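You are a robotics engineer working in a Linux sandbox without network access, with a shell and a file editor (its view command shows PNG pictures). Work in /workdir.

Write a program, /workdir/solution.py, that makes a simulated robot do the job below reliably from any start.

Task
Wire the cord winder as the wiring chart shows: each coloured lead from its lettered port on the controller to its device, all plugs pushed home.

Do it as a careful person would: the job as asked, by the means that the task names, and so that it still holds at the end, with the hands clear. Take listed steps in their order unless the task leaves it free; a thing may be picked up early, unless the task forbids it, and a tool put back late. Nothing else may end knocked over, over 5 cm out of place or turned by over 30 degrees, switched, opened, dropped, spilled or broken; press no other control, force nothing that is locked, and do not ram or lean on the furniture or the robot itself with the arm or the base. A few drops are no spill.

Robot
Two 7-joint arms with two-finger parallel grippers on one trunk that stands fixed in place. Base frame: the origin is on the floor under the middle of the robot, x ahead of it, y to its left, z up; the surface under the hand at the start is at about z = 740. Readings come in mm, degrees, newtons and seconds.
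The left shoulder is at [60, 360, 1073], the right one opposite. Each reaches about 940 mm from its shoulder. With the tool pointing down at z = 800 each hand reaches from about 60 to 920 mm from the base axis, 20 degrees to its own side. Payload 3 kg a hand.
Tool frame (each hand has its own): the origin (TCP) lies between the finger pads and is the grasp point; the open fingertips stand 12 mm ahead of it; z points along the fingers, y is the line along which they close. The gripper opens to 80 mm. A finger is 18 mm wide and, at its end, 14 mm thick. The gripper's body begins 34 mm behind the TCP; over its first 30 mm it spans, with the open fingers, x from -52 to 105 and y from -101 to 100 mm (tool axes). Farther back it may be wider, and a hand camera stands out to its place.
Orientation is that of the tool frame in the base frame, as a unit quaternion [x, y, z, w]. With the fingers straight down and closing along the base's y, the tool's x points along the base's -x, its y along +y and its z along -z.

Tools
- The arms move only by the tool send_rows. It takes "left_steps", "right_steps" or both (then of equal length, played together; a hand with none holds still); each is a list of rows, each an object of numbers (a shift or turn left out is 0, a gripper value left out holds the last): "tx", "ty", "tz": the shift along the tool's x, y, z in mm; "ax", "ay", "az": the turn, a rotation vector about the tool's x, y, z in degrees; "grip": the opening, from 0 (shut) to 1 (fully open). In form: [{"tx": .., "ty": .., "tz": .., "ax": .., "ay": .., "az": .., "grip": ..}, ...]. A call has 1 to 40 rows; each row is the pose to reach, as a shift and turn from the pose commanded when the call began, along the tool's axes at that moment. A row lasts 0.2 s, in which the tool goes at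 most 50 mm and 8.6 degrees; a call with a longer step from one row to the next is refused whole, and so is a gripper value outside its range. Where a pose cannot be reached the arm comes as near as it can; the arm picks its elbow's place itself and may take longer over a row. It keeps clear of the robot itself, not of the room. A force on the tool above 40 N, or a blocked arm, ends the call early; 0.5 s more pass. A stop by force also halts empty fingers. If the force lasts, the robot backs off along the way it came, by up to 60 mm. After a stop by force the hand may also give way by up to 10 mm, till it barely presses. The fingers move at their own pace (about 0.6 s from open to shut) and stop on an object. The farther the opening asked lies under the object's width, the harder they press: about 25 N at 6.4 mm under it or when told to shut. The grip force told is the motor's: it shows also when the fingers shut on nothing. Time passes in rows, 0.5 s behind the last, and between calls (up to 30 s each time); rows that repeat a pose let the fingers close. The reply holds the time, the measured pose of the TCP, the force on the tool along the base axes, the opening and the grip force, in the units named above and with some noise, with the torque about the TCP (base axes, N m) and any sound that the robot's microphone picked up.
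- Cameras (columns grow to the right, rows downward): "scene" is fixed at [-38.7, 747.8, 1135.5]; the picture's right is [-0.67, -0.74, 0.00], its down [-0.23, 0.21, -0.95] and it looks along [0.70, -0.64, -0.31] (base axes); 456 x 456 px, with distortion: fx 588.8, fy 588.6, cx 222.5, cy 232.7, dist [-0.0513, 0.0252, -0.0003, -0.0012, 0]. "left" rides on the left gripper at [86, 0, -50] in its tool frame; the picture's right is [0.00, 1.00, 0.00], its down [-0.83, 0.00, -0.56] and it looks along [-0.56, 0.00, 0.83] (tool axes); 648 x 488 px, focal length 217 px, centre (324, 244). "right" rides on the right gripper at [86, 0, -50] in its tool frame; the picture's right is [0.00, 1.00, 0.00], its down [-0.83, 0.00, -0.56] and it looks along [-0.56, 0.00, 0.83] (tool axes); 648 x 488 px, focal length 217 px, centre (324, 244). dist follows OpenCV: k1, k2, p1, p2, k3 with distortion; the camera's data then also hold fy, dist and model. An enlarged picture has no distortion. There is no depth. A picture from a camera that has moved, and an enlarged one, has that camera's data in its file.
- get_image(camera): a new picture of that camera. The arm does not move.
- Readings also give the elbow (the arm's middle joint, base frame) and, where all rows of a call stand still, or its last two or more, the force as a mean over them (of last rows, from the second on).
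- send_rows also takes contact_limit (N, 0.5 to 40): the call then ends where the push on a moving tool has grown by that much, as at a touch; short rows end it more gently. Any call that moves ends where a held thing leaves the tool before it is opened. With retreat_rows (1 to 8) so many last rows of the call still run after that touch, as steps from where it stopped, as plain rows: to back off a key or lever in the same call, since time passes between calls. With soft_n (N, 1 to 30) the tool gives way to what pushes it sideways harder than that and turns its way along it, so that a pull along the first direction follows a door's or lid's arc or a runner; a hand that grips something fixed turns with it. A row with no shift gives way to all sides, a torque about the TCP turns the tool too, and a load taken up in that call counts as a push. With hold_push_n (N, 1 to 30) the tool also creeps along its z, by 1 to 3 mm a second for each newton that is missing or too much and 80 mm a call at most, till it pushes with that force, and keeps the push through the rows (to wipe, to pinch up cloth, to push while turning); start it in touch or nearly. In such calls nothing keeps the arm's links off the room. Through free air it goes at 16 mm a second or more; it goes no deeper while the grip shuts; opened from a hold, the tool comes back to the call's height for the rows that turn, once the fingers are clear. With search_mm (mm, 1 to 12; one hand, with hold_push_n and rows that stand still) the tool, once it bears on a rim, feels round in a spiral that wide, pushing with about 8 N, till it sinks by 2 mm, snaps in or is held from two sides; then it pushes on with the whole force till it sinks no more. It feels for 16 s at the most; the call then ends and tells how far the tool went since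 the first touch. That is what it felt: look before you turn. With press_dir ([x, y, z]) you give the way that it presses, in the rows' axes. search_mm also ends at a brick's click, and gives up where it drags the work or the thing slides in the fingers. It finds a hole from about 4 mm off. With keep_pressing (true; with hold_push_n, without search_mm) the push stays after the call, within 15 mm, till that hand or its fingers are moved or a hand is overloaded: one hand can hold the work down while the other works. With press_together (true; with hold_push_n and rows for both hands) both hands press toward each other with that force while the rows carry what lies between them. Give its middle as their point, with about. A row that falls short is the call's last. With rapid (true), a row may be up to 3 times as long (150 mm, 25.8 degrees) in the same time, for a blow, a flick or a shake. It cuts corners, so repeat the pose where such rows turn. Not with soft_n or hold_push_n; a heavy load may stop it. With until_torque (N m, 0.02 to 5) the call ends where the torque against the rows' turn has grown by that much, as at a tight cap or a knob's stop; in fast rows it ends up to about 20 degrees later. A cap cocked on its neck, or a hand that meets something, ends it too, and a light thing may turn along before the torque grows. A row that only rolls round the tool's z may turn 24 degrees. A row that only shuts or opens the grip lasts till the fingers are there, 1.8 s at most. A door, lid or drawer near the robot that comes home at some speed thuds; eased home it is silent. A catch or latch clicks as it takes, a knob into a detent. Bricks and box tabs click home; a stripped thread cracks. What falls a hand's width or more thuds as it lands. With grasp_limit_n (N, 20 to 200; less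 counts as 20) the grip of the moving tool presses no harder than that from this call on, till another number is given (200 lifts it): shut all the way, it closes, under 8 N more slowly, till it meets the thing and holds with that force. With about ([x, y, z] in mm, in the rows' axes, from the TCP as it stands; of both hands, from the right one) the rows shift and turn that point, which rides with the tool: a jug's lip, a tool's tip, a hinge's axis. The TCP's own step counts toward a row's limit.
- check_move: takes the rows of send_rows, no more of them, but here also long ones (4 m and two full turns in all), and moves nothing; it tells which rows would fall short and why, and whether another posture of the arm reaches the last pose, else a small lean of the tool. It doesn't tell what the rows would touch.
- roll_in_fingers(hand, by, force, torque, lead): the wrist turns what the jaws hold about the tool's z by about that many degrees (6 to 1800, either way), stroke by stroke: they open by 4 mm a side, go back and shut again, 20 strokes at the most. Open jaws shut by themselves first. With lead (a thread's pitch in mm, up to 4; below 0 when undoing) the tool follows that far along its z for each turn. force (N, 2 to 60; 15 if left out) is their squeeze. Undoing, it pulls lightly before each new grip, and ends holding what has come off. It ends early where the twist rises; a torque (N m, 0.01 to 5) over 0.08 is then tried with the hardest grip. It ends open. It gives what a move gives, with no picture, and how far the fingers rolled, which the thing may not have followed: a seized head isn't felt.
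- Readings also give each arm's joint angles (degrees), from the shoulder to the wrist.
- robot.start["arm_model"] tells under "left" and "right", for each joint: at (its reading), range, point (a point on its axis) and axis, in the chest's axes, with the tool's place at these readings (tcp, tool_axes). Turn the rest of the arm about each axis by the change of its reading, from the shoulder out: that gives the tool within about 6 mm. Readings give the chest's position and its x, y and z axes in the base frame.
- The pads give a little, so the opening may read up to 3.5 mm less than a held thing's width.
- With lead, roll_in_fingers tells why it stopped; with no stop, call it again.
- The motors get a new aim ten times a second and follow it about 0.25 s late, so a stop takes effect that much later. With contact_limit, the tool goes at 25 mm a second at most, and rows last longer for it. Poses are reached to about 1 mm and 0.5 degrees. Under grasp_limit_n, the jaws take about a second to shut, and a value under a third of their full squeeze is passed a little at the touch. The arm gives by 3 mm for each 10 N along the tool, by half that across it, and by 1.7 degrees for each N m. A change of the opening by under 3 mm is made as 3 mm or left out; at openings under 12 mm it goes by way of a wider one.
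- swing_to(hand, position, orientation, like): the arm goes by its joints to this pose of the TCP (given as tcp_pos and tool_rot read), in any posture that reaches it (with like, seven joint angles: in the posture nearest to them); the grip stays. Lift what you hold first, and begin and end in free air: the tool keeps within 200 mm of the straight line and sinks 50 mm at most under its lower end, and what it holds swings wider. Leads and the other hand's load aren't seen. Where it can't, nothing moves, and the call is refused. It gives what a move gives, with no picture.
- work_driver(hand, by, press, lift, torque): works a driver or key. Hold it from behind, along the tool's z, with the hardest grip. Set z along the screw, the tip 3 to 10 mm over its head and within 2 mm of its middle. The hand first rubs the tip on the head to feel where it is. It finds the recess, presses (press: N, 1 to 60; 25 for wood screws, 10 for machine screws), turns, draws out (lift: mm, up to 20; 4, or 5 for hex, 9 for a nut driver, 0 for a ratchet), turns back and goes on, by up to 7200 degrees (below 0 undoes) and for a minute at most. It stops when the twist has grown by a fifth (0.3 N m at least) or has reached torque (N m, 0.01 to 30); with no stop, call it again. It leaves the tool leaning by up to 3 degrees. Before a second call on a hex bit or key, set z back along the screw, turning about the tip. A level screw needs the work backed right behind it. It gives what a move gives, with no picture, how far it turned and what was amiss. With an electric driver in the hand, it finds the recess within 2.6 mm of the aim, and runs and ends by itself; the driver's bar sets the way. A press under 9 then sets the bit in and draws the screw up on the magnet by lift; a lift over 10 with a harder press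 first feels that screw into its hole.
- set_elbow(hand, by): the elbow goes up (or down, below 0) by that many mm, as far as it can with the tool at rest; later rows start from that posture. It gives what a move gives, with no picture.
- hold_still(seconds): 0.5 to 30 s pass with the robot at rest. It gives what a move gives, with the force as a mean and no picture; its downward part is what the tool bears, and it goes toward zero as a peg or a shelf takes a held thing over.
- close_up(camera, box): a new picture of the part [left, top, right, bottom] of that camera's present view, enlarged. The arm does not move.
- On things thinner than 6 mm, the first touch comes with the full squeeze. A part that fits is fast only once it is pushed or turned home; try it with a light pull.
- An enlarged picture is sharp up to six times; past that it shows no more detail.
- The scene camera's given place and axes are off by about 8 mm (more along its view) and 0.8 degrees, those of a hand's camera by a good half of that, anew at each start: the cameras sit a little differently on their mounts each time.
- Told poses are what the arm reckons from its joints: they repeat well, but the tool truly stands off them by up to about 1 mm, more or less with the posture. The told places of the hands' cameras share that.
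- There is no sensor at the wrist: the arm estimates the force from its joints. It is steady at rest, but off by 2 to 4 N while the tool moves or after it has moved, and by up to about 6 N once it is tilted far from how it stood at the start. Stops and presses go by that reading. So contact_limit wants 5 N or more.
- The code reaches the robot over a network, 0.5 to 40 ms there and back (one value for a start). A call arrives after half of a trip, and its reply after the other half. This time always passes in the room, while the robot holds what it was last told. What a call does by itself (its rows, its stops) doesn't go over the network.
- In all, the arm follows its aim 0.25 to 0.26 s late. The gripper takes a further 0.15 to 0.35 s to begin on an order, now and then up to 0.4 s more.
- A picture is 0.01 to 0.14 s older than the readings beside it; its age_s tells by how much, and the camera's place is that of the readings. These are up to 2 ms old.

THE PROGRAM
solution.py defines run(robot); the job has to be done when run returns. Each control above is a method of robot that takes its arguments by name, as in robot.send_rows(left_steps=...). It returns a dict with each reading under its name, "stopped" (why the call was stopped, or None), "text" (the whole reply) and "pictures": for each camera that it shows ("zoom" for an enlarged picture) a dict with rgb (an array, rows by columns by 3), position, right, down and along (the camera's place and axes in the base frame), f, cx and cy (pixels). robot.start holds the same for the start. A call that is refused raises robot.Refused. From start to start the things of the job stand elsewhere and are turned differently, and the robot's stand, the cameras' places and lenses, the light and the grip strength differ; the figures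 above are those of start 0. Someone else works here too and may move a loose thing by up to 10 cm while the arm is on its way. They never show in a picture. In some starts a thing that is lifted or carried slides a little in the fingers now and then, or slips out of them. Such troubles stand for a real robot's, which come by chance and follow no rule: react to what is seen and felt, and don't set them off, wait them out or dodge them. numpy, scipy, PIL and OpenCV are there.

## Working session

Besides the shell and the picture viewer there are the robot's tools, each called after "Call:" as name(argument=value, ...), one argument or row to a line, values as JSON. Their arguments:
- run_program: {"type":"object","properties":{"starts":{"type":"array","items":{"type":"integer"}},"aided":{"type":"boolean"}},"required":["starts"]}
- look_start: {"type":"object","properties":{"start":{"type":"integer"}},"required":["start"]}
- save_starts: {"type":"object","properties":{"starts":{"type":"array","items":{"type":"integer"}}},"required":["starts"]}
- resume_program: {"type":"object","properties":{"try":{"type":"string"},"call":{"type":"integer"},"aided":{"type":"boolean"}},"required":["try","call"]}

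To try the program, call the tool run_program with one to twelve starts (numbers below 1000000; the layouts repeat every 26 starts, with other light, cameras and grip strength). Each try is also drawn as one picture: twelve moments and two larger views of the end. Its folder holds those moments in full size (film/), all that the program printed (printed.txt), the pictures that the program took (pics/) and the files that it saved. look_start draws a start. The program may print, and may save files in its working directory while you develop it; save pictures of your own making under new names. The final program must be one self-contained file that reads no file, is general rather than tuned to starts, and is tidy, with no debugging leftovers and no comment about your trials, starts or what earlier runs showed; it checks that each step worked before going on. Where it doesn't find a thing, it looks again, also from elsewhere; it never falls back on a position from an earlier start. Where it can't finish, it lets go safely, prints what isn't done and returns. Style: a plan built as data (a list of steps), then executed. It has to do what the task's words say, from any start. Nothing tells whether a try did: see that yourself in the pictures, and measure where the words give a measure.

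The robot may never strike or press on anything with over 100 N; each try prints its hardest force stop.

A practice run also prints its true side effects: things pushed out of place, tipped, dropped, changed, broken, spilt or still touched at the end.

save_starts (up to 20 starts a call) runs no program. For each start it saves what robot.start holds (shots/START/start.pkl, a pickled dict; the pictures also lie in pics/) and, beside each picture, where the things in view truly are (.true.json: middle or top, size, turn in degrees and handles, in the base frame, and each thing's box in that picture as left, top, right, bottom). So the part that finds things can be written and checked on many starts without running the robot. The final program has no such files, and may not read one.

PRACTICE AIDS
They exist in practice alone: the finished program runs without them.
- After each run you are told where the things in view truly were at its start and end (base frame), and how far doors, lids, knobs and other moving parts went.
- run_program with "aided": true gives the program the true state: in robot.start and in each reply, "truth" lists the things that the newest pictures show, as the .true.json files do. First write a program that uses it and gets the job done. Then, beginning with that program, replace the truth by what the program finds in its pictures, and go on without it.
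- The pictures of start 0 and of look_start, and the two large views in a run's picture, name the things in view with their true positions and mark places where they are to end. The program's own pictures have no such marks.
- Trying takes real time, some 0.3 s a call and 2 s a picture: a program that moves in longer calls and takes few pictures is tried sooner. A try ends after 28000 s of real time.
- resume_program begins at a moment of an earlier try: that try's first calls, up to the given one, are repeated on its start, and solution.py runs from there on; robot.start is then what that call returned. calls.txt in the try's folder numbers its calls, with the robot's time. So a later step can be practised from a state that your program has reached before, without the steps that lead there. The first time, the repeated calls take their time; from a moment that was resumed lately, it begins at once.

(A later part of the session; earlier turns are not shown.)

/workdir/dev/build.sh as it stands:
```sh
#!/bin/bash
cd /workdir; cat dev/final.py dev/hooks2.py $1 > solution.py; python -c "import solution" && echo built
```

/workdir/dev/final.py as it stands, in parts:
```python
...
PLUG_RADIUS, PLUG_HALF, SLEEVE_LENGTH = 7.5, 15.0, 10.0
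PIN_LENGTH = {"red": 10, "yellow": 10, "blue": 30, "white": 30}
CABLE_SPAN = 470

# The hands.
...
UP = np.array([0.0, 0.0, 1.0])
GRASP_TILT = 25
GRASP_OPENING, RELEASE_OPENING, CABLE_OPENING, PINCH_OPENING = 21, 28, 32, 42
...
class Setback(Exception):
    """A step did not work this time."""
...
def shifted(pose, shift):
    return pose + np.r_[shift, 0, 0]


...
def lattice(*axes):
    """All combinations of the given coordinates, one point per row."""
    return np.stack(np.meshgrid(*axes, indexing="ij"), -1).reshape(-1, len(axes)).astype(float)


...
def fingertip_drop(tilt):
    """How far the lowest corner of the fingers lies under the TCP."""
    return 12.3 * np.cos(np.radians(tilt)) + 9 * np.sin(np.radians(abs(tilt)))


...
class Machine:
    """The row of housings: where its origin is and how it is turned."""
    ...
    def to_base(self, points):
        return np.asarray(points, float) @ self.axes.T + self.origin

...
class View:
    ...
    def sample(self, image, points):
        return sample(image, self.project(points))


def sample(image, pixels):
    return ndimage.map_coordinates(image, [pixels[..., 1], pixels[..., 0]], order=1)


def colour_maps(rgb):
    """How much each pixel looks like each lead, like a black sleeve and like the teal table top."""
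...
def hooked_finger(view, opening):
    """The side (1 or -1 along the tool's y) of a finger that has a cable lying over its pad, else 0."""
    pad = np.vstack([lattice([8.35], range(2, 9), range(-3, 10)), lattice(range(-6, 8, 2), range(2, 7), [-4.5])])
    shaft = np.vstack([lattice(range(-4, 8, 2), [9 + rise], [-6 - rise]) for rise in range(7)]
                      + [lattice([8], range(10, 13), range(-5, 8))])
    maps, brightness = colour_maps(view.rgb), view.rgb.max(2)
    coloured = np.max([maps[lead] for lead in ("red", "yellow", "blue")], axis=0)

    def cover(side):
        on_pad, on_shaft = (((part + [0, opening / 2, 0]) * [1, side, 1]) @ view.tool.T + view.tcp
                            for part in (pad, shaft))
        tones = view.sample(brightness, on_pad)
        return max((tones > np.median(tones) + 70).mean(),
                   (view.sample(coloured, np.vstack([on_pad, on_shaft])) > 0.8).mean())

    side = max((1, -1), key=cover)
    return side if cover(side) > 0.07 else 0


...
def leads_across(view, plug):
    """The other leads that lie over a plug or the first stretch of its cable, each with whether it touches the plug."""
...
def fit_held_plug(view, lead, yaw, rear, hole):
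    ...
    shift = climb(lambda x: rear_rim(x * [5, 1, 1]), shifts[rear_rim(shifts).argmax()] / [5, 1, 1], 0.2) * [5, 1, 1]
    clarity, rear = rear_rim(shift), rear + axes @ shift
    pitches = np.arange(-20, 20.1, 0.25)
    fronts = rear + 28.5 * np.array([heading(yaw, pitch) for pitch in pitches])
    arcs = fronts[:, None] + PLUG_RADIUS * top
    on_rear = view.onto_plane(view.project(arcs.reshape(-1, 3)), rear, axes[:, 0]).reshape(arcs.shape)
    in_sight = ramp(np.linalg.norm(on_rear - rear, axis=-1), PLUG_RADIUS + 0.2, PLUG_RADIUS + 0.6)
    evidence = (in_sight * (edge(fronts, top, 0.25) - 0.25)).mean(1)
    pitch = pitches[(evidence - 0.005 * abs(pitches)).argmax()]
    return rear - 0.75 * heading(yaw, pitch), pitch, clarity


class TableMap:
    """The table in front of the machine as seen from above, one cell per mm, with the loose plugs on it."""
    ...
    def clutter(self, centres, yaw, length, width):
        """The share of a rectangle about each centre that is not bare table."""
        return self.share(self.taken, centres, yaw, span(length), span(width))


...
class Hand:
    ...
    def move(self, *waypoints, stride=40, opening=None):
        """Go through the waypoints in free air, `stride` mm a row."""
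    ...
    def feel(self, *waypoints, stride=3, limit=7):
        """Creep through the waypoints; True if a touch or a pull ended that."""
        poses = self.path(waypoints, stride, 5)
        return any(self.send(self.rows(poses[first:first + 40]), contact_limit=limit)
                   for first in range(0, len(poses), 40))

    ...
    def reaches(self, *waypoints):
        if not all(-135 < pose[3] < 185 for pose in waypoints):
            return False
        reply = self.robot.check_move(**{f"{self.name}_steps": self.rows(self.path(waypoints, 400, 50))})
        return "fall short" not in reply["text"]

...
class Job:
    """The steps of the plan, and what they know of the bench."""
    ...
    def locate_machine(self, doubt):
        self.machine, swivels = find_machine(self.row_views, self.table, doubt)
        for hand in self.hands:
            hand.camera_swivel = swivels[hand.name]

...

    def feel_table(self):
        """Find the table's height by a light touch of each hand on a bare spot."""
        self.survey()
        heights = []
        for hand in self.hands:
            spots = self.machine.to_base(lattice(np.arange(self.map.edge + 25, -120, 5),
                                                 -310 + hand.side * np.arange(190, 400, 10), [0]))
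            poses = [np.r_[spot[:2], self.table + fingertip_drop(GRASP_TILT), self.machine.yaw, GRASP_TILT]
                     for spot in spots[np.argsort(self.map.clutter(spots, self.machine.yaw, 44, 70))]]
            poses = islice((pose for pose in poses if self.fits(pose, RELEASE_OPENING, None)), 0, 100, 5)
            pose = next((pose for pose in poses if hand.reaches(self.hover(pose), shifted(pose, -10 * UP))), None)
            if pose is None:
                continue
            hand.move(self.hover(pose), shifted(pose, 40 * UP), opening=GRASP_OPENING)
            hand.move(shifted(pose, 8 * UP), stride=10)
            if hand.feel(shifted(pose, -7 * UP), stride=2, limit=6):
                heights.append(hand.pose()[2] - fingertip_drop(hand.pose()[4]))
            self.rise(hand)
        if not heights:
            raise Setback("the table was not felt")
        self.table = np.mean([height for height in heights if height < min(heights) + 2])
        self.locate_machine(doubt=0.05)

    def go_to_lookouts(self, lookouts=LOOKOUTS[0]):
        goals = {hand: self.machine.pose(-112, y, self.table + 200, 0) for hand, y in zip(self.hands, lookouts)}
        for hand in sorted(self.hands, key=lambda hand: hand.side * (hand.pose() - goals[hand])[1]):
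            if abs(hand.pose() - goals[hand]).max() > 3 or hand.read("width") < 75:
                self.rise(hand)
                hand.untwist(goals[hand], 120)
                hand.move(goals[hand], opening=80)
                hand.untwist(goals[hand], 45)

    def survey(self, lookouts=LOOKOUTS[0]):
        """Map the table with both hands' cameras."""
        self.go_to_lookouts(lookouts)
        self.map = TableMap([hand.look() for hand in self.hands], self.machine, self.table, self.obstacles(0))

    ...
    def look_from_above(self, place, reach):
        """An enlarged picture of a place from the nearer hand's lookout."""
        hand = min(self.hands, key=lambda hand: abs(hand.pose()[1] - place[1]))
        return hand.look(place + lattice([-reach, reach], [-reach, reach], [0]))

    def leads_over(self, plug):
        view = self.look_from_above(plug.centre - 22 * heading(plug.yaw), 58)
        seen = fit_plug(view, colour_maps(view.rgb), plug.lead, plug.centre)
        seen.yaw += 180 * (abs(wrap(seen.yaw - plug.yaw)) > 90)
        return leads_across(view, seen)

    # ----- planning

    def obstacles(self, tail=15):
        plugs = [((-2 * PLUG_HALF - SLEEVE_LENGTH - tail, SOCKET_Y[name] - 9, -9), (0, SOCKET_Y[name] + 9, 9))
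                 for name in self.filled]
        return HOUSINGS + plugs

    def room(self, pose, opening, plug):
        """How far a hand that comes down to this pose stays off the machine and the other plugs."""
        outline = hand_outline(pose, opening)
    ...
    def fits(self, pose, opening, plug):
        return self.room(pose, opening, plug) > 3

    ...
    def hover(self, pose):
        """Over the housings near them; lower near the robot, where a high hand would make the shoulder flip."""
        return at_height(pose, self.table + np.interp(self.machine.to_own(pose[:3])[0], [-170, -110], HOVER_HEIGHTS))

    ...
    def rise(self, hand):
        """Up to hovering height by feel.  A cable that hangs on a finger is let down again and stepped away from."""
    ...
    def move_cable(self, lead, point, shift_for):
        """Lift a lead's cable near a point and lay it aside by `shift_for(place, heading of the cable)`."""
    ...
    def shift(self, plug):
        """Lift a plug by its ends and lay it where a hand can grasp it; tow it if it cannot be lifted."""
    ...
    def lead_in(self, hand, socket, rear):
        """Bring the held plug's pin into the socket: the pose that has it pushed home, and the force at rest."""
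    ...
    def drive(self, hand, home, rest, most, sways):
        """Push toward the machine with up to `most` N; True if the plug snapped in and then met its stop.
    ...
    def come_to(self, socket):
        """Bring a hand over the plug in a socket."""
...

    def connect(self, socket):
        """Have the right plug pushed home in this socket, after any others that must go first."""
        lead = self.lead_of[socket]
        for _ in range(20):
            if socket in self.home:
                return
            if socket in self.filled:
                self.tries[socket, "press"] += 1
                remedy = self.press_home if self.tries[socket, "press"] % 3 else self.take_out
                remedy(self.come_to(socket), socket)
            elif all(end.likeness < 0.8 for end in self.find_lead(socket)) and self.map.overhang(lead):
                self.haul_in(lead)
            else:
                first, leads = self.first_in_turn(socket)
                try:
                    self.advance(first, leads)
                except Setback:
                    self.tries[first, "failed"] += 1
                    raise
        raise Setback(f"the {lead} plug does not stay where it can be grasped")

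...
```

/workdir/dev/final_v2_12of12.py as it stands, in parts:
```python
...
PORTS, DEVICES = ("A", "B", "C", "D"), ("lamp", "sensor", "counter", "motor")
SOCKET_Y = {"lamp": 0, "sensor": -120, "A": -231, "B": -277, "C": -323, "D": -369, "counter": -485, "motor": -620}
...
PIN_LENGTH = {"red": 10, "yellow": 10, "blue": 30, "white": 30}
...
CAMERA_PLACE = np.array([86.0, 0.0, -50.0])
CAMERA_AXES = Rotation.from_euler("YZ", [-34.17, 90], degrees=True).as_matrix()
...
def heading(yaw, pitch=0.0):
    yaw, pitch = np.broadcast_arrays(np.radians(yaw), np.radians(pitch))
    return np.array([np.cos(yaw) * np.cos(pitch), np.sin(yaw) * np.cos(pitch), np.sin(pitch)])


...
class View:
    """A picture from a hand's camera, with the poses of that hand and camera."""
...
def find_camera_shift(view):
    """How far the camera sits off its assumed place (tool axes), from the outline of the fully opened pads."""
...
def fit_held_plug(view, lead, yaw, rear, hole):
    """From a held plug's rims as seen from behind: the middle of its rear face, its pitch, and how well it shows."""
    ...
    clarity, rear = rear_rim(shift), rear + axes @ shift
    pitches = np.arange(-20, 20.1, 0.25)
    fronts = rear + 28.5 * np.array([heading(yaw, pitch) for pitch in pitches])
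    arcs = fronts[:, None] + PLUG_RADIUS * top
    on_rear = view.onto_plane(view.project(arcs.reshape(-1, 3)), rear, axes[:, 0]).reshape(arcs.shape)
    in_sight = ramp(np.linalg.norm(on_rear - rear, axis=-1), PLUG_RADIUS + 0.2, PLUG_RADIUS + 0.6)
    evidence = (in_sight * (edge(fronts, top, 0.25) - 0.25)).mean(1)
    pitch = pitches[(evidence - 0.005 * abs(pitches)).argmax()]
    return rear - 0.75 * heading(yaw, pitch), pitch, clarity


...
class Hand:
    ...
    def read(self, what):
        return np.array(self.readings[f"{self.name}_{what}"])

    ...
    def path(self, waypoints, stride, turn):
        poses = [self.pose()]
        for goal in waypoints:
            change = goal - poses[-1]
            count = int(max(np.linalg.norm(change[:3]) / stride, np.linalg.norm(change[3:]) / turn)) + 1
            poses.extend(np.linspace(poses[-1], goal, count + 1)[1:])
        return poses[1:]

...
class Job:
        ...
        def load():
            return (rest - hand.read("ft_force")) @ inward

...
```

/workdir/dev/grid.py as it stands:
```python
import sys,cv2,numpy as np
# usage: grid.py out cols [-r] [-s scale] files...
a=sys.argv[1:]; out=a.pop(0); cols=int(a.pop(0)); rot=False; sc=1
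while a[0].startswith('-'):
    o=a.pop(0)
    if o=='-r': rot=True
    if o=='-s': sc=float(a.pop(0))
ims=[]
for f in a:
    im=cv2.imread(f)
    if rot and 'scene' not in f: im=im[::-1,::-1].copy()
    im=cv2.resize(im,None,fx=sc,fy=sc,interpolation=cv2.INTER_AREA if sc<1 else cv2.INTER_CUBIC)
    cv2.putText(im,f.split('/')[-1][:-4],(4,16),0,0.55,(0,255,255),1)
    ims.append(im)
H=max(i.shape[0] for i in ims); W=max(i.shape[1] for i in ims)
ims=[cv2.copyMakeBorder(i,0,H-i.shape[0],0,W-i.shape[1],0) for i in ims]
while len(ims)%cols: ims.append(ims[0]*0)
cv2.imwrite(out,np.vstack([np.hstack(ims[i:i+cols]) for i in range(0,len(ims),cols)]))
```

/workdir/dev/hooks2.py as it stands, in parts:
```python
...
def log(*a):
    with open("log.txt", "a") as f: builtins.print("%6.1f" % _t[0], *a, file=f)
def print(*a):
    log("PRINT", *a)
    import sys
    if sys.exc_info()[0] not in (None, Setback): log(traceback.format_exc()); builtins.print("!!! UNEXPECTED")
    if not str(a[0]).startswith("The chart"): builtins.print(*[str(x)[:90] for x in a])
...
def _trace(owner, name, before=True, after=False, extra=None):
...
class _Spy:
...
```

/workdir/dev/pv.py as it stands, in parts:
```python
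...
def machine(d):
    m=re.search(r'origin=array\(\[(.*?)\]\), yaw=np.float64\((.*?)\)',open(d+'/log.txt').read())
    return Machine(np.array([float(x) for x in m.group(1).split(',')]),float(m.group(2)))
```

View /workdir/dev/g.png

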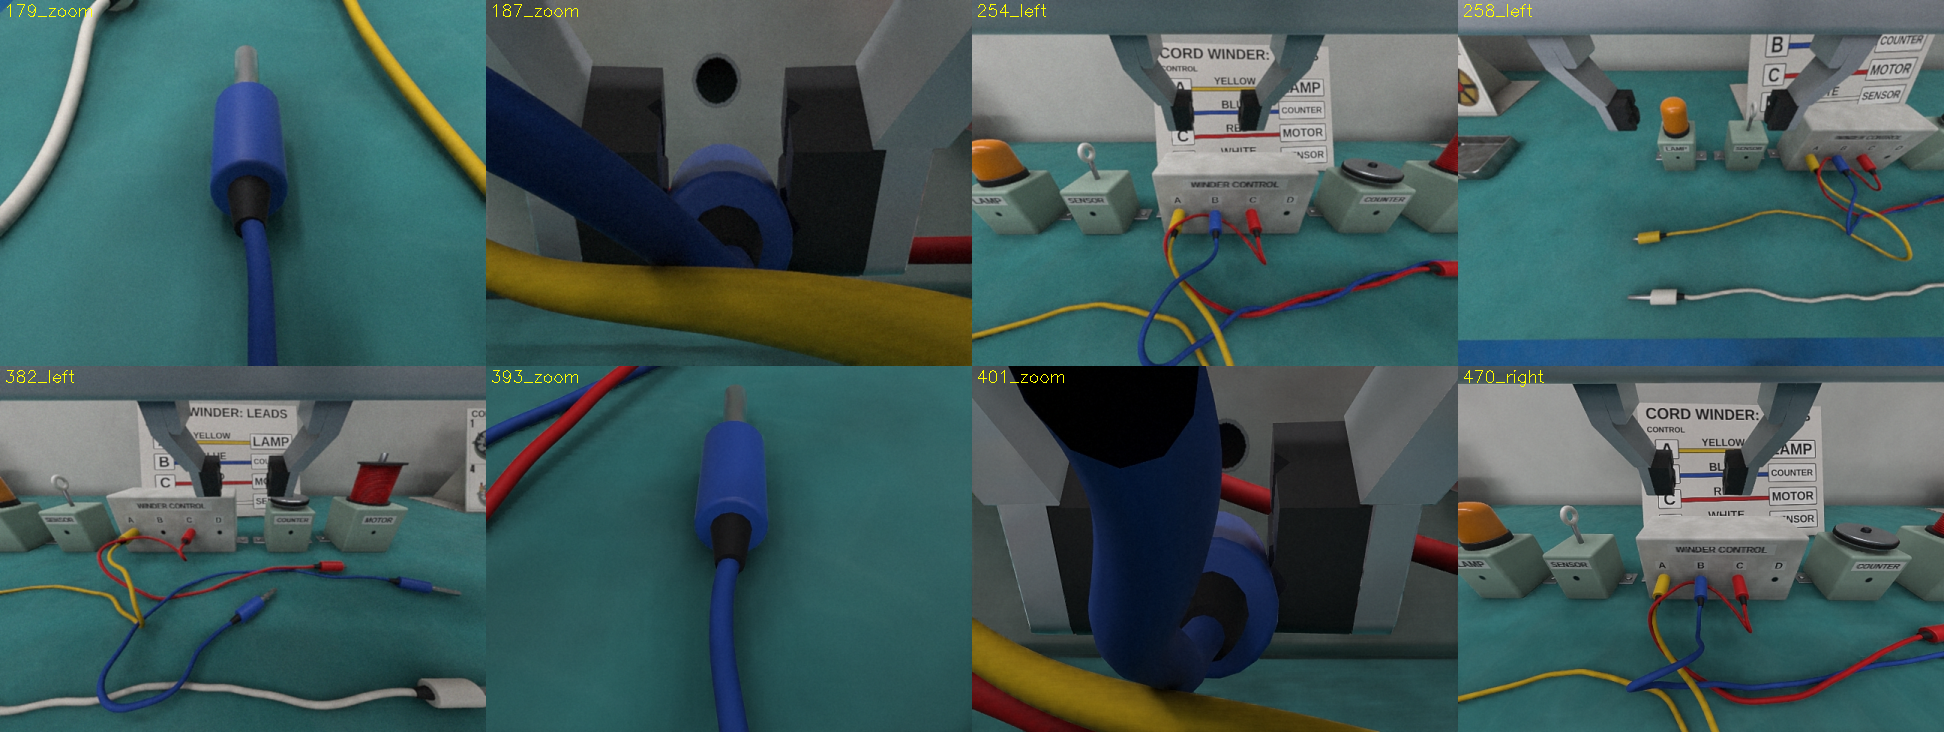

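```bash
cd /workdir; python dev/grid.py dev/g.png 4 -r -s 0.75 runs/052_start1009/pics/{523_left,527_right,528_zoom,541_zoom,821_zoom,822_zoom,823_zoom,824_zoom}.png; sed -n 445,530p runs/052_start1009/calls.txt | awk '{printf "%s:%s:%s  ", $1, $2, $4} END {print ""}'
```

```text
445:571.4:send_rows  446:572.1:send_rows  447:572.9:send_rows  448:573.6:send_rows  449:574.3:send_rows  450:575.0:send_rows  451:575.8:send_rows  452:576.5:send_rows  453:577.2:send_rows  454:578.0:send_rows  455:578.7:send_rows  456:579.4:send_rows  457:580.1:send_rows  458:580.9:send_rows  459:581.6:send_rows  460:582.3:send_rows  461:583.1:send_rows  462:583.8:send_rows  463:584.5:send_rows  464:585.3:send_rows  465:586.0:send_rows  466:586.7:send_rows  467:587.4:send_rows  468:588.2:send_rows  469:588.9:send_rows  470:589.6:send_rows  471:590.4:send_rows  472:591.1:send_rows  473:591.8:send_rows  474:592.5:send_rows  475:593.3:send_rows  476:594.0:send_rows  477:595.3:send_rows  478:597.1:send_rows  479:601.6:send_rows  480:601.6:get_image  481:603.8:send_rows  482:604.9:send_rows  483:605.0:get_image  484:605.0:get_image  485:606.7:close_up  486:606.9:check_move  487:608.0:send_rows  488:611.9:send_rows  489:613.2:send_rows  490:613.3:close_up  491:615.1:send_rows  492:617.0:send_rows  493:618.1:send_rows  494:628.9:send_rows  495:634.2:send_rows  496:635.1:send_rows  497:635.1:close_up  498:637.1:send_rows  499:638.6:send_rows  500:639.3:send_rows  501:640.1:send_rows  502:640.8:send_rows  503:641.5:send_rows  504:642.3:send_rows  505:643.0:send_rows  506:643.7:send_rows  507:644.4:send_rows  508:645.2:send_rows  509:645.9:send_rows  510:646.6:send_rows  511:647.4:send_rows  512:648.1:send_rows  513:648.8:send_rows  514:649.6:send_rows  515:650.3:send_rows  516:651.0:send_rows  517:651.8:send_rows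  518:652.5:send_rows  519:653.2:send_rows  520:653.9:send_rows  521:655.5:send_rows  522:657.4:send_rows  523:661.8:send_rows  524:661.8:get_image  525:663.8:send_rows  526:664.7:send_rows  527:665.8:send_rows  528:665.8:get_image  529:665.9:get_image  530:667.5:close_up  
```

View /workdir/dev/g.png

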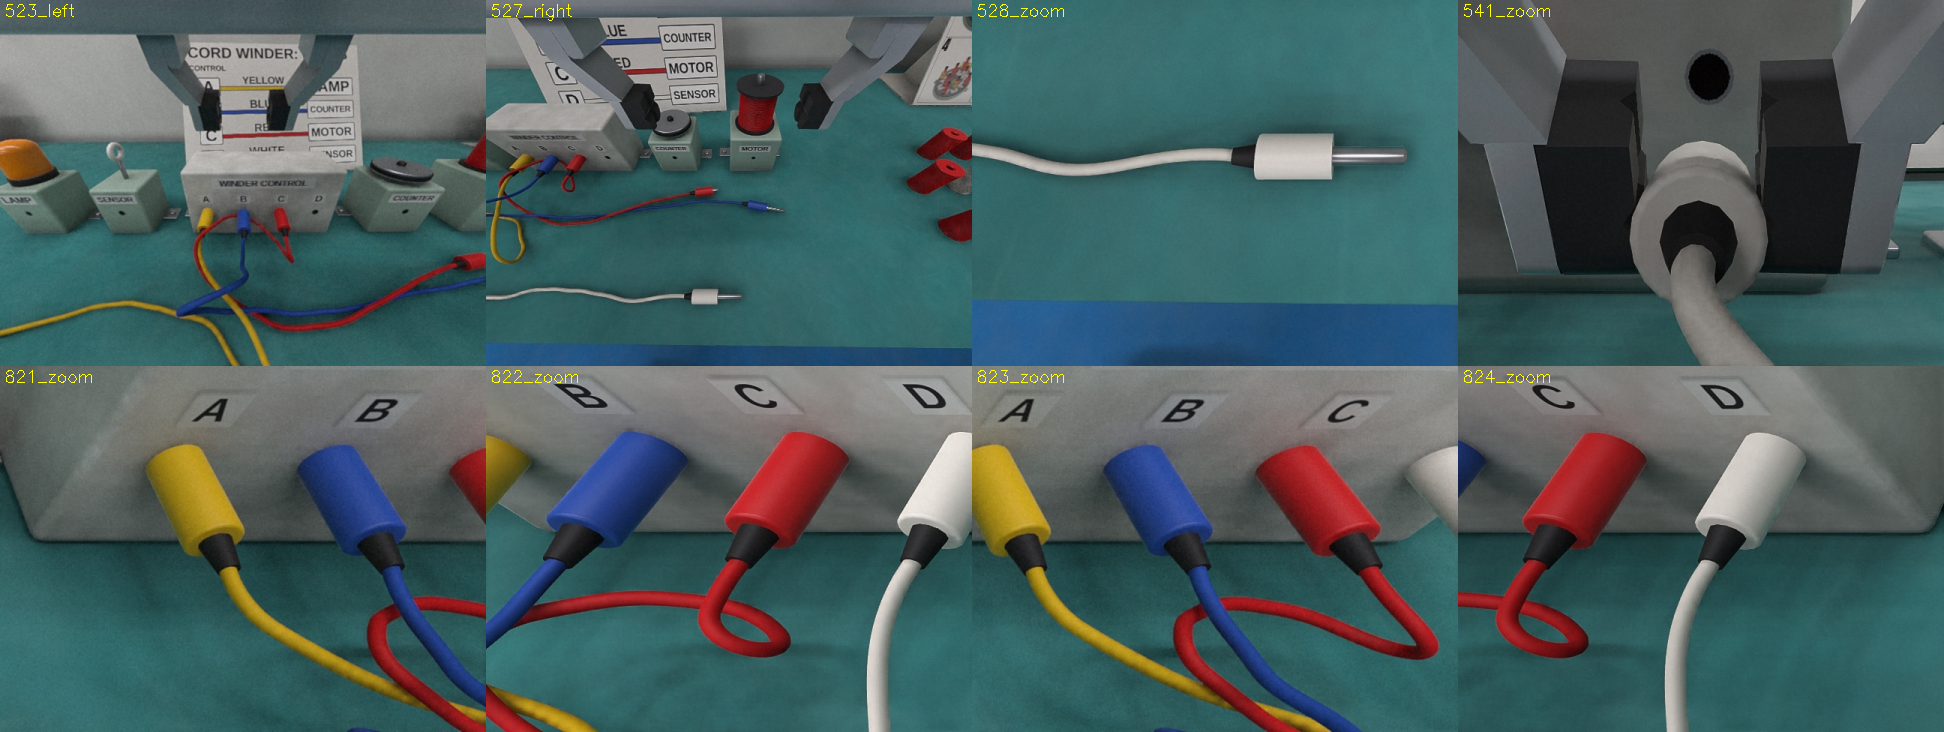

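```bash
cd /workdir; ls runs/052_start1006/pics | grep png | awk -F_ '($1>=40 && $1<=115) || ($1>=400 && $1<=660)' | tr '\n' ' '; python - <<'EOF'
import json, glob
import numpy as np
for f in sorted(glob.glob("runs/052_start1006/pics/*zoom.json")):
    j = json.load(open(f)); n = int(f.split("/")[-1][:3])
    if 40 < n < 115 or 400 < n < 660: print(n, np.round(j["position"]), end="; ")
EOF
```

```text
043_right.png 046_left.png 047_right.png 048_zoom.png 055_zoom.png 058_right.png 060_left.png 061_right.png 062_zoom.png 069_zoom.png 072_right.png 074_left.png 075_right.png 076_zoom.png 083_zoom.png 086_right.png 088_left.png 089_right.png 090_zoom.png 103_right.png 108_left.png 109_right.png 110_zoom.png 402_zoom.png 411_right.png 413_left.png 414_right.png 415_zoom.png 421_zoom.png 430_right.png 432_left.png 433_right.png 434_zoom.png 438_zoom.png 446_zoom.png 450_zoom.png 454_zoom.png 462_right.png 464_left.png 465_right.png 466_zoom.png 470_zoom.png 477_zoom.png 482_zoom.png 486_zoom.png 493_right.png 495_left.png 496_right.png 497_zoom.png 502_zoom.png 509_zoom.png 515_zoom.png 522_zoom.png 557_right.png 560_left.png 561_right.png 562_zoom.png 568_zoom.png 576_right.png 579_left.png 580_right.png 581_zoom.png 585_zoom.png 593_zoom.png 599_zoom.png 606_zoom.png 616_right.png 618_left.png 619_right.png 620_zoom.png 624_zoom.png 631_zoom.png 659_right.png 48 [ 588. -290.  989.]; 55 [ 659. -237.  826.]; 62 [ 589. -289.  989.]; 69 [ 658. -240.  810.]; 76 [ 588. -288.  990.]; 83 [ 658. -242.  811.]; 90 [ 589. -289.  990.]; 110 [ 589. -289.  990.]; 402 [ 649. -248.  844.]; 415 [ 588. -290.  990.]; 421 [ 621. -383.  844.]; 434 [ 588. -289.  989.]; 438 [ 692. -274.  822.]; 446 [ 617. -194.  782.]; 450 [ 617. -194.  782.]; 454 [ 618. -195.  782.]; 466 [ 588. -289.  989.]; 470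 [ 545. -207.  822.]; 477 [ 617. -194.  786.]; 482 [ 617. -194.  788.]; 486 [ 618. -194.  787.]; 497 [ 589. -290.  989.]; 502 [ 558. -304.  822.]; 509 [ 617. -194.  783.]; 515 [ 616. -195.  783.]; 522 [ 618. -193.  784.]; 562 [ 588. -289.  990.]; 568 [ 651. -155.  843.]; 581 [ 589. -289.  989.]; 585 [ 526. -238.  822.]; 593 [ 617. -195.  784.]; 599 [ 618. -195.  784.]; 606 [ 617. -194.  784.]; 620 [ 588. -288.  990.]; 624 [ 565. -284.  823.]; 631 [ 618. -194.  787.]; 
```

```bash
cd /workdir; python dev/grid.py dev/g.png 5 -r -s 0.6 runs/052_start1006/pics/{048_zoom,055_zoom,069_zoom,083_zoom,433_right,438_zoom,446_zoom,450_zoom,470_zoom,477_zoom,486_zoom,502_zoom,509_zoom,522_zoom,557_right,561_right,585_zoom,593_zoom,606_zoom,631_zoom}.png
```

```text
(no output)
```

View /workdir/dev/g.png

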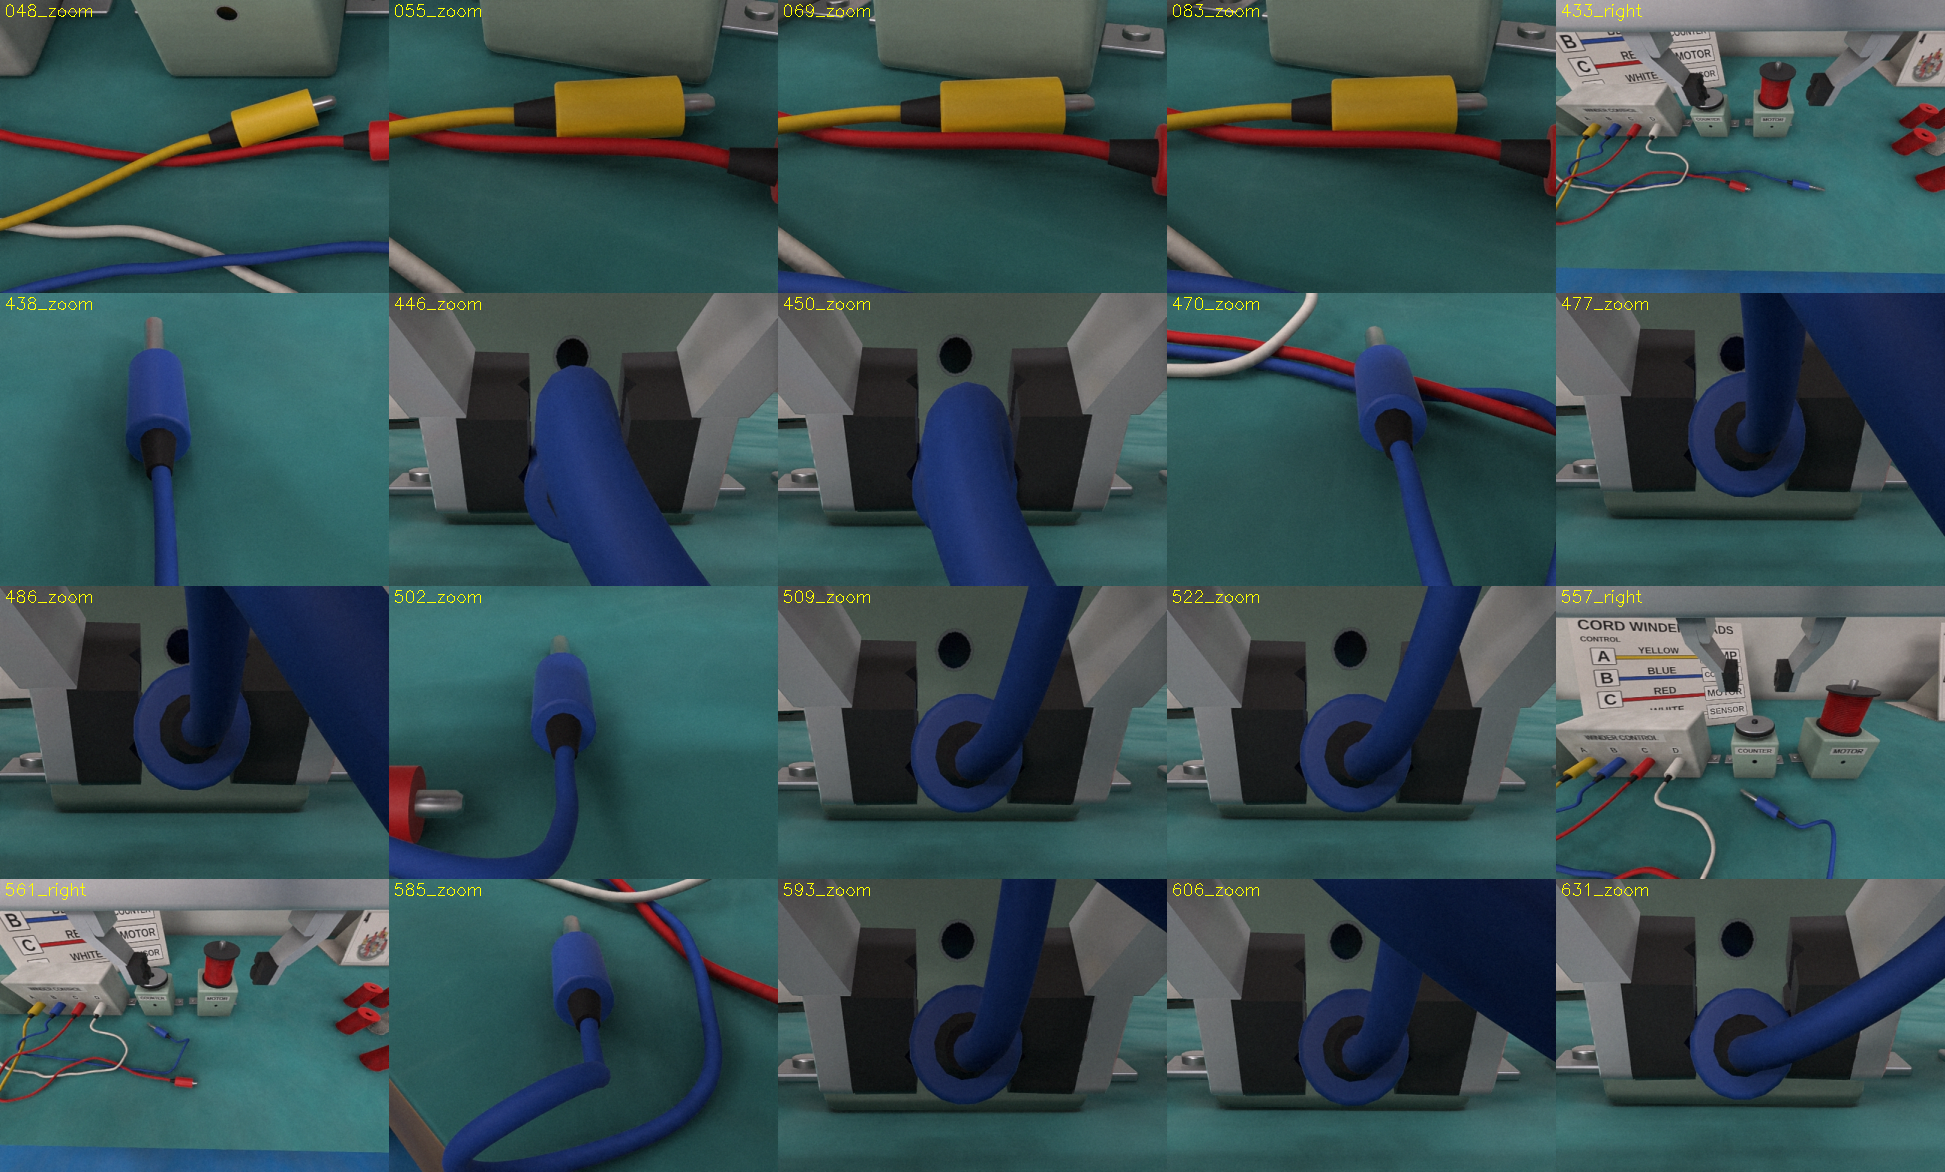

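```bash
cd /workdir; sed -n 1,30p dev/hookscan.py; cat runs/052_start1006/pics/509_zoom.json; echo; cat runs/052_start1006/pics/004_right.json; nproc
```

```text
import sys, glob, json, cv2, types, numpy as np
sys.path.insert(0,'dev')
from final import *
from multiprocessing import Pool
def mk(f, place):
    hand=types.SimpleNamespace(name='left',camera_place=place,frame=lambda:(np.zeros(3),np.eye(3)))
    j=json.load(open(f[:-4]+'.json'))
    return View(dict(rgb=cv2.imread(f)[...,::-1],f=j['f'],cx=j['cx'],cy=j['cy']),hand)
def scan(d):
  hits=[]
  for side in('left','right'):
    fs=sorted(glob.glob(f'{d}/pics/*_{side}.png'), key=lambda f:int(f.split('/')[-1].split('_')[0]))
    if len(fs)<8 or int(fs[1].split('/')[-1].split('_')[0])>8: continue
    place=CAMERA_PLACE+find_camera_shift(mk(fs[1],CAMERA_PLACE))
    for f in fs[5:]:
        v=mk(f,place)
        for s in(1,-1):
            pts=np.vstack([lattice([8.35],s*np.arange(41.5,48.6,1),np.arange(-3.5,9.6,1)),lattice(np.arange(-6,8,2),s*np.arange(42.5,47,1),[-4.5])])
            b=v.sample(v.rgb.max(2),pts)
            hits.append((round(float((b>np.percentile(b,25)+45).mean()),3),f,s))
  return hits
if __name__=='__main__':
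    hits=sorted(sum(Pool(4).map(scan,sorted(glob.glob(sys.argv[1]))),[]),reverse=True)
    print(len(hits))
    for h in hits[:20]: print(h)
{"position": [617.2, -194.3, 783.2], "right": [0.0027, 1.0, -0.0029], "down": [0.5108, 0.0012, 0.8597], "along": [0.8597, -0.0039, -0.5108], "f": 1070.1, "cx": 393.0, "cy": -207.0, "age_s": 0.018}
{"position": [382.6, -279.9, 990.2], "right": [0.0004, 1.0, -0.0008], "down": [0.8271, 0.0001, 0.562], "along": [0.562, -0.0009, -0.8271], "f": 217.1, "cx": 324.0, "cy": 244.0, "age_s": 0.036}2
```

```bash
cd /workdir; cat > dev/aimscan.py <<'EOF'
import sys, glob, json, cv2, types, pickle, numpy as np
sys.path.insert(0, 'dev')
src = open("dev/final_v2_12of12.py").read().replace("    return rear - 0.75 * heading(yaw, pitch), pitch, clarity", "    OUT[:] = [pitches, evidence, in_sight.mean(1)]\n    return rear - 0.75 * heading(yaw, pitch), pitch, clarity")
OUT = []; exec(src)
from multiprocessing import Pool
LEAD = dict(zip(PORTS + DEVICES, ["yellow", "blue", "red", "white", "yellow", "white", "blue", "red"]))
num = lambda f: int(f.split('/')[-1].split('_')[0])
def mk(f, place):
    j = json.load(open(f[:-4] + '.json'))
    tool = np.array([j["right"], j["down"], j["along"]]).T @ CAMERA_AXES.T
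    tcp = np.array(j["position"]) - tool @ CAMERA_PLACE
    hand = types.SimpleNamespace(name='left', camera_place=place, frame=lambda: (tcp, tool))
    return View(dict(rgb=cv2.imread(f)[..., ::-1], f=j['f'], cx=j['cx'], cy=j['cy']), hand)
def cases(d):
    fs = sorted(glob.glob(f'{d}/pics/*.png'), key=num)
    place = {s: CAMERA_PLACE + find_camera_shift(mk([f for f in fs if s in f][1], CAMERA_PLACE)) for s in ("left", "right")}
    pos = {f: json.load(open(f[:-4] + '.json'))["position"] for f in fs}
    aims = [f for f in fs if "zoom" in f and pos[f][2] < 800]
    lamp = round((max(pos[f][1] for f in aims) - 240) / 50) * 50 + 240
    for f in aims:
        side = next(g for g in fs if num(g) > num(f) and "zoom" not in g).split("_")[-1][:-4]
        socket = min(SOCKET_Y, key=lambda s: abs(SOCKET_Y[s] + lamp - pos[f][1])); lead = LEAD[socket]
        length = 30 + PIN_LENGTH[lead]
        face = round((pos[f][0] + 92 + length + 18 - 687.4) / 50) * 50 + 688
        hole = np.array([face, SOCKET_Y[socket] + lamp, 780.0])
        v = mk(f, place[side])
        rear = hole - [length + 18, 0, 14]; rear[1] = v.tcp[1]
        yield f, socket, lead, v, rear, hole
def scan(d):
    out = []
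    for f, socket, lead, v, rear, hole in cases(d):
        seen, pitch, clarity = fit_held_plug(v, lead, np.degrees(np.arctan2(-v.tool[0, 1], v.tool[1, 1])), rear, hole)
        pitches, ev, sight = OUT
        out.append((f[5:].replace("/pics", "")[:-9], socket, lead, (seen - rear).round(1), pitch, round(clarity, 2), round(ev[pitches == pitch][0], 2), round(ev.max(), 2), pitches[sight > 0.3].min() if (sight > 0.3).any() else 99))
    return out
if __name__ == '__main__':
    res = sum(Pool(2).map(scan, sorted(glob.glob("runs/052_*") + glob.glob("runs/044_*"))), [])
    pickle.dump(res, open("dev/aimscan.pkl", "wb"))
    print(len(res))
    for i, r in enumerate(res):
        again = i + 1 < len(res) and res[i + 1][1] == r[1] and res[i + 1][0][:14] == r[0][:14]
        if again or r[6] < 0.15 or abs(r[4]) > 4 or r[3][2] > 1.5: print("AGAIN" if again else "     ", *r)
    ok = np.array([[*r[3], r[4]] for r in res if r[6] > 0.2]); print(ok.mean(0), ok.std(0))
EOF
time python dev/aimscan.py
```

```text
214
AGAIN 044_start260/368 motor red [ 1.   0.1 10.9] 13.5 0.79 0.21 0.21 -1.75
AGAIN 044_start260/372 motor red [0.  0.3 0.2] -5.25 0.31 0.11 0.11 -9.25
      044_start260/376 motor red [ 0.4  0.2 11. ] 13.25 0.8 0.21 0.21 -1.75
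AGAIN 044_start265/343 C red [-1.9 -0.1 -0.6] 0.25 0.86 0.57 0.57 -6.5
AGAIN 044_start266/244 C red [-1.  -0.1 -0.5] -1.0 0.87 0.56 0.56 -5.0
AGAIN 044_start266/411 B blue [-0.1 -0.2  7.3] 18.5 0.42 0.16 0.16 -0.75
      044_start266/416 B blue [ 0.5 -0.2  8.1] 16.5 0.5 0.16 0.16 0.25
AGAIN 044_start268/424 sensor white [-6.   0.1 -1. ] 0.75 0.38 0.35 0.35 -5.25
AGAIN 044_start268/428 sensor white [-9.2  0.2 -1. ] -0.25 0.34 0.39 0.39 -4.75
      044_start269/471 counter blue [-1.6 -0.1  0.5] -4.5 0.85 0.1 0.1 -4.5
      052_start1005/186 B blue [-0.8  0.3 -0.2] -4.5 0.82 0.15 0.15 -6.5
      052_start1005/413 counter blue [-0.9 -0.1  0.2] -5.25 0.8 0.03 0.03 -4.75
AGAIN 052_start1006/446 counter blue [-0.7  0.3 -2.8] 17.0 0.29 0.07 0.07 -6.75
AGAIN 052_start1006/450 counter blue [-2.3  0.3 -1.5] 10.25 0.3 0.04 0.04 -6.5
AGAIN 052_start1006/454 counter blue [-1.9  0.4 -1.6] 17.5 0.26 0.27 0.27 -6.5
AGAIN 052_start1006/477 counter blue [-10.6   0.3   7.5] 18.25 0.64 0.18 0.18 -3.5
AGAIN 052_start1006/482 counter blue [-1.8  0.4  6.6] -2.75 0.56 0.29 0.29 -4.75
AGAIN 052_start1006/486 counter blue [-9.8  0.3  7.6] 18.25 0.64 0.21 0.21 -3.75
AGAIN 052_start1006/509 counter blue [-3.8  0.2  2.8] -4.5 0.69 0.2 0.2 -4.5
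AGAIN 052_start1006/515 counter blue [-4.4  0.1  2.1] -4.5 0.67 0.25 0.25 -4.75
AGAIN 052_start1006/522 counter blue [-3.2  0.1  2.7] -4.5 0.7 0.26 0.26 -4.75
AGAIN 052_start1006/593 counter blue [-4.3  0.3  3.1] -4.5 0.67 0.18 0.18 -4.5
AGAIN 052_start1006/599 counter blue [-3.4  0.3  2.5] -4.75 0.68 0.21 0.21 -5.0
AGAIN 052_start1006/606 counter blue [-4.4  0.3  3. ] -5.0 0.67 0.21 0.21 -5.25
      052_start1006/631 counter blue [-1.4  0.2  3.6] -6.25 0.73 0.11 0.11 -6.0
AGAIN 052_start1007/089 A yellow [-1.  -0.1 -2.1] -4.0 0.87 0.57 0.57 -7.5
      052_start1007/096 A yellow [-1.8  0.1 -0.3] -7.25 0.85 0.04 0.04 -6.75
      052_start1007/484 counter blue [-1.  0. -1.] 6.0 0.87 0.44 0.44 -7.0
AGAIN 052_start1009/187 B blue [ 0.  -0.1 -0.3] -1.0 0.54 0.3 0.3 -4.75
      052_start1010/086 A yellow [-1.1  0.2  1. ] -4.0 0.81 0.01 0.01 -3.5
[-1.17839196  0.0281407  -0.64623116  0.24120603] [1.39758781 0.15631453 1.67882867 2.52069037]
real	0m36.944s
user	0m56.519s
sys	0m10.261s
```

```bash
cd /workdir; python - <<'EOF'
s = open("dev/final.py").read()

old = '''    pitch = pitches[(evidence - 0.005 * abs(pitches)).argmax()]
    return rear - 0.75 * heading(yaw, pitch), pitch, clarity
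'''
new = '''    pitch = pitches[(evidence - 0.005 * abs(pitches)).argmax()]
    if np.interp(pitch - 1, pitches, in_sight.mean(1)) < 0.3:  # the front rim is hidden; a raised rear tells the dip
        pitch = min(pitch, -np.degrees((shift[2] + 0.7) / (2 * PLUG_HALF)))
    return rear - 0.75 * heading(yaw, pitch), pitch, clarity
'''
assert old in s; s = s.replace(old, new)

old = s[s.index("    def feel_table(self):"):s.index("    def go_to_lookouts(self")]
new = '''    def touch_table(self, hand):
        """The table's height by a light touch on a bare spot, or None if this hand gets to none."""
        own = lattice(np.arange(self.map.edge + 25, -120, 5), -310 + hand.side * np.arange(190, 400, 10), [0])
        spots = self.machine.to_base(own)
        costs = self.map.clutter(spots, self.machine.yaw, 44, 70) - own[:, 0] / 5000
        poses = [np.r_[spot[:2], self.table + fingertip_drop(GRASP_TILT), self.machine.yaw, GRASP_TILT]
                 for spot in spots[np.argsort(costs)]]
        poses = islice((pose for pose in poses if self.fits(pose, RELEASE_OPENING, None)), 0, 100, 5)
        for pose in islice((pose for pose in poses if hand.reaches(self.hover(pose), shifted(pose, -10 * UP))), 3):
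            try:
                hand.move(self.hover(pose), shifted(pose, 40 * UP), opening=GRASP_OPENING)
                hand.move(shifted(pose, 8 * UP), stride=10)
                if hand.feel(shifted(pose, -7 * UP), stride=2, limit=6):
                    return hand.pose()[2] - fingertip_drop(hand.pose()[4])
            except Setback as setback:
                print("touching the table -", setback)
            finally:
                self.rise(hand)
        return None

    def feel_table(self):
        """Find the table's height with both hands, and fit the machine anew to it."""
        self.survey()
        heights = [height for height in map(self.touch_table, self.hands) if height is not None]
        if not heights:
            raise Setback("the table was not felt")
        self.table = np.mean([height for height in heights if height < min(heights) + 2])
        self.locate_machine(doubt=0.05)

'''
s = s.replace(old, new)

old = '''        return leads_across(view, seen)

'''
new = '''        return leads_across(view, seen)

    def leads_under(self, socket):
        """The other coloured leads that run between the plug in a socket and the housing."""
        place = self.machine.socket(socket)
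        view = self.look_from_above(place - 30 * self.machine.inward, 40)
        maps, gap = colour_maps(view.rgb), place + lattice(range(-10, 0), range(-16, 17), [0]) @ self.machine.axes.T
        return [lead for lead in COLOURED
                if lead != self.lead_of[socket] and (view.sample(maps[lead], gap) > 0.8).sum() > 10]

'''
assert s.count(old) == 1; s = s.replace(old, new)

old = '''                self.tries[socket, "press"] += 1
                remedy = self.press_home if self.tries[socket, "press"] % 3 else self.take_out
                remedy(self.come_to(socket), socket)
'''
new = '''                self.reseat(socket)
'''
assert old in s; s = s.replace(old, new)

old = '''    def connect(self, socket):
'''
new = '''    def reseat(self, socket):
        """For a plug that is in but not home: draw away a cable from under it and press again; failing that, out."""
        self.survey()
        place = self.machine.socket(socket)
        for lead in self.leads_under(socket)[:1]:
            with suppress(Setback):
                self.move_cable(lead, place, lambda spot, _: 80 * (spot - place) / np.linalg.norm(spot - place))
        self.tries[socket, "press"] += 1
        remedy = self.press_home if self.tries[socket, "press"] % 3 else self.take_out
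        remedy(self.come_to(socket), socket)

    def connect(self, socket):
'''
s = s.replace(old, new)
s = s.replace('''PIN_LENGTH = {"red": 10, "yellow": 10, "blue": 30, "white": 30}
''', '''PIN_LENGTH = {"red": 10, "yellow": 10, "blue": 30, "white": 30}
COLOURED = ("red", "yellow", "blue")
''')
s = s.replace('''in ("red", "yellow", "blue")''', "in COLOURED")
open("dev/final.py", "w").write(s)
EOF
grep -n "COLOURED" dev/final.py; awk 'length > 120' dev/final.py
sed -n 205,222p runs/052_start1009/calls.txt | awk '{printf "%s:%s:%s  ", $1, $2, $4} END {print ""}'; grep get_image runs/052_start1009/calls.txt | awk '$1>159 && $1<350 {printf "%s:%s ", $1, $2}'; echo
python - <<'EOF'
import sys; sys.path.insert(0, "dev")
import numpy as np
from PIL import Image
import final as F
class H:
    name = "right"; camera_place = F.CAMERA_PLACE
    def frame(self): return np.zeros(3), np.eye(3)
P = {}
for s in (1006, 1009):
    P[s] = [(F.CAMERA_PLACE + F.find_camera_shift(F.View({"rgb": np.array(Image.open(f"runs/052_start{s}/pics/{n}.png").convert("RGB")), "f": 217.1, "cx": 324, "cy": 244}, H()))).round(2).tolist() for n in ("002_left", "004_right")]
print(P)
open("dev/e13.py", "w").write(f'''

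PLACES = {P}
_trace(Job, "leads_under", False, True); _trace(Job, "move_cable")
def run(robot):
    from types import SimpleNamespace
    start = 1006 if robot.start["time"] > 600 else 1009
    robot.start["pictures"] = {{n: robot.get_image(camera=n)["pictures"][n] for n in ("left", "right")}}
    job = Job(_Spy(robot))
    job.lead_of = dict(zip(PORTS + DEVICES, ["yellow", "blue", "red", "white", "yellow", "white", "blue", "red"]))
    job.other_end = dict(zip(PORTS + DEVICES, ["lamp", "counter", "motor", "sensor", "A", "D", "B", "C"]))
    for h, p in zip(job.hands, PLACES[start]): h.camera_place = np.array(p)
    job.map = SimpleNamespace(plugs=[])
    if start == 1009:
        job.machine, job.filled, job.home = Machine(np.array([688.0, 339.7, 780]), 0.0), set("ABC"), set("AC")
        for _ in range(3):
            try: job.connect("B"); break
            except Setback as e: print(e)
    else:
        hand = job.hands[1]
        position, axes = hand.frame()
        rear = min(([11.3, 0, 5.2], [12.4, 0, 7.6]), key=lambda r: abs((position + axes @ r)[2] - 766))
        job.machine = Machine(np.array([788.0, 289.7, 780]), 0.0)
        log(position + axes @ rear + [78, 485, 14])
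        job.drive(hand, *job.lead_in(hand, "counter", np.array(rear)), 24, [(0, 0.5)] * 2)
    builtins.print(open("log.txt").read())
''')
EOF
dev/build.sh dev/e13.py
```

```text
33:COLOURED = ("red", "yellow", "blue")
242:    coloured = np.max([maps[lead] for lead in COLOURED], axis=0)
340:    for lead in COLOURED:
460:    hidden = np.max([maps[other] for other in COLOURED if other != lead], axis=0)
787:        return [lead for lead in COLOURED
205:305.4:send_rows  206:306.2:send_rows  207:306.9:send_rows  208:307.6:send_rows  209:308.4:send_rows  210:309.1:send_rows  211:309.8:send_rows  212:310.6:send_rows  213:311.3:send_rows  214:312.0:send_rows  215:312.8:send_rows  216:313.5:send_rows  217:314.2:send_rows  218:314.9:send_rows  219:315.7:send_rows  220:316.8:send_rows  221:318.7:send_rows  222:323.1:send_rows  
223:323.1 226:327.2 227:327.2 273:373.5 277:377.8 278:377.8 324:424.1 328:428.6 329:428.6 344:461.5 348:466.3 349:466.4 
{1006: [[86.13, -0.12, -52.59], [87.22, 5.03, -52.05]], 1009: [[87.24, 0.67, -51.06], [81.6, -1.15, -45.37]]}
built
```

Call:
resume_program(
  try="052_start1006",
  call=462,
)

```text
start 1006: the program ran to its end; ended at 741 s after 28 calls; force stops 0; side effects: blue lead b is still touched; picture: runs/056_start1006/film.png
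truly, at the start (base frame, mm): red lead middle [748.0, 15.0, 744.0]; red plug middle [731.0, 292.0, 747.0], turned 3.0 degrees; red plug middle [753.0, -262.0, 747.0], turned -177.0 degrees; blue lead middle [685.0, -120.0, 744.0]; blue plug middle [651.0, 165.0, 747.0], turned -179.0 degrees; blue plug middle [713.0, -406.0, 747.0], turned 2.0 degrees; yellow lead middle [692.0, 57.0, 744.0]; yellow plug middle [665.0, 332.0, 747.0], turned -177.0 degrees; yellow plug middle [762.0, -209.0, 747.0], turned 22.0 degrees; white lead middle [710.0, -104.0, 743.0]; white plug middle [760.0, 178.0, 747.0], turned -8.0 degrees; white plug middle [646.0, -382.0, 747.0], turned 171.0 degrees
truly, at the end (base frame, mm): red lead middle [657.0, -53.0, 755.0]; red plug middle [772.0, -33.0, 780.0], turned 86.0 degrees; red plug middle [634.0, -265.0, 748.0], turned 176.0 degrees; blue lead middle [685.0, -102.0, 764.0]; blue plug middle [782.0, 13.0, 780.0], turned -102.0 degrees; blue plug middle [782.0, -195.0, 780.0], turned 91.0 degrees; yellow lead middle [643.0, 152.0, 757.0]; yellow plug middle [772.0, 290.0, 780.0], turned 90.0 degrees; yellow plug middle [772.0, 59.0, 780.0], turned 90.0 degrees; white lead middle [680.0, -11.0, 755.0]; white plug middle [782.0, 170.0, 780.0], turned -87.0 degrees; white plug middle [782.0, -79.0, 780.0], turned -90.0 degrees; wiring chart middle [1045.0, 32.0, 873.0], turned -74.0 degrees
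   0.0 [787.9 290.3 779.3]
 721.8    fit_held_plug  blue -0.14 [ 709.6 -195.9  766.2] [ 788.  -195.3  780. ] -> ([ 707.  -195.7  770.3], -8.86, 0.73) 
 721.8    aim right counter [11.3  0.   5.2] -> [ 767.6 -195.7  786.     0.    33.9] 
 740.5    drive right [ 767.6 -195.7  786.     0.    33.9] [-1.1  0.5  0.4] 24 ((0, 0.50), (0, 0.50)) -> True snapped True
```

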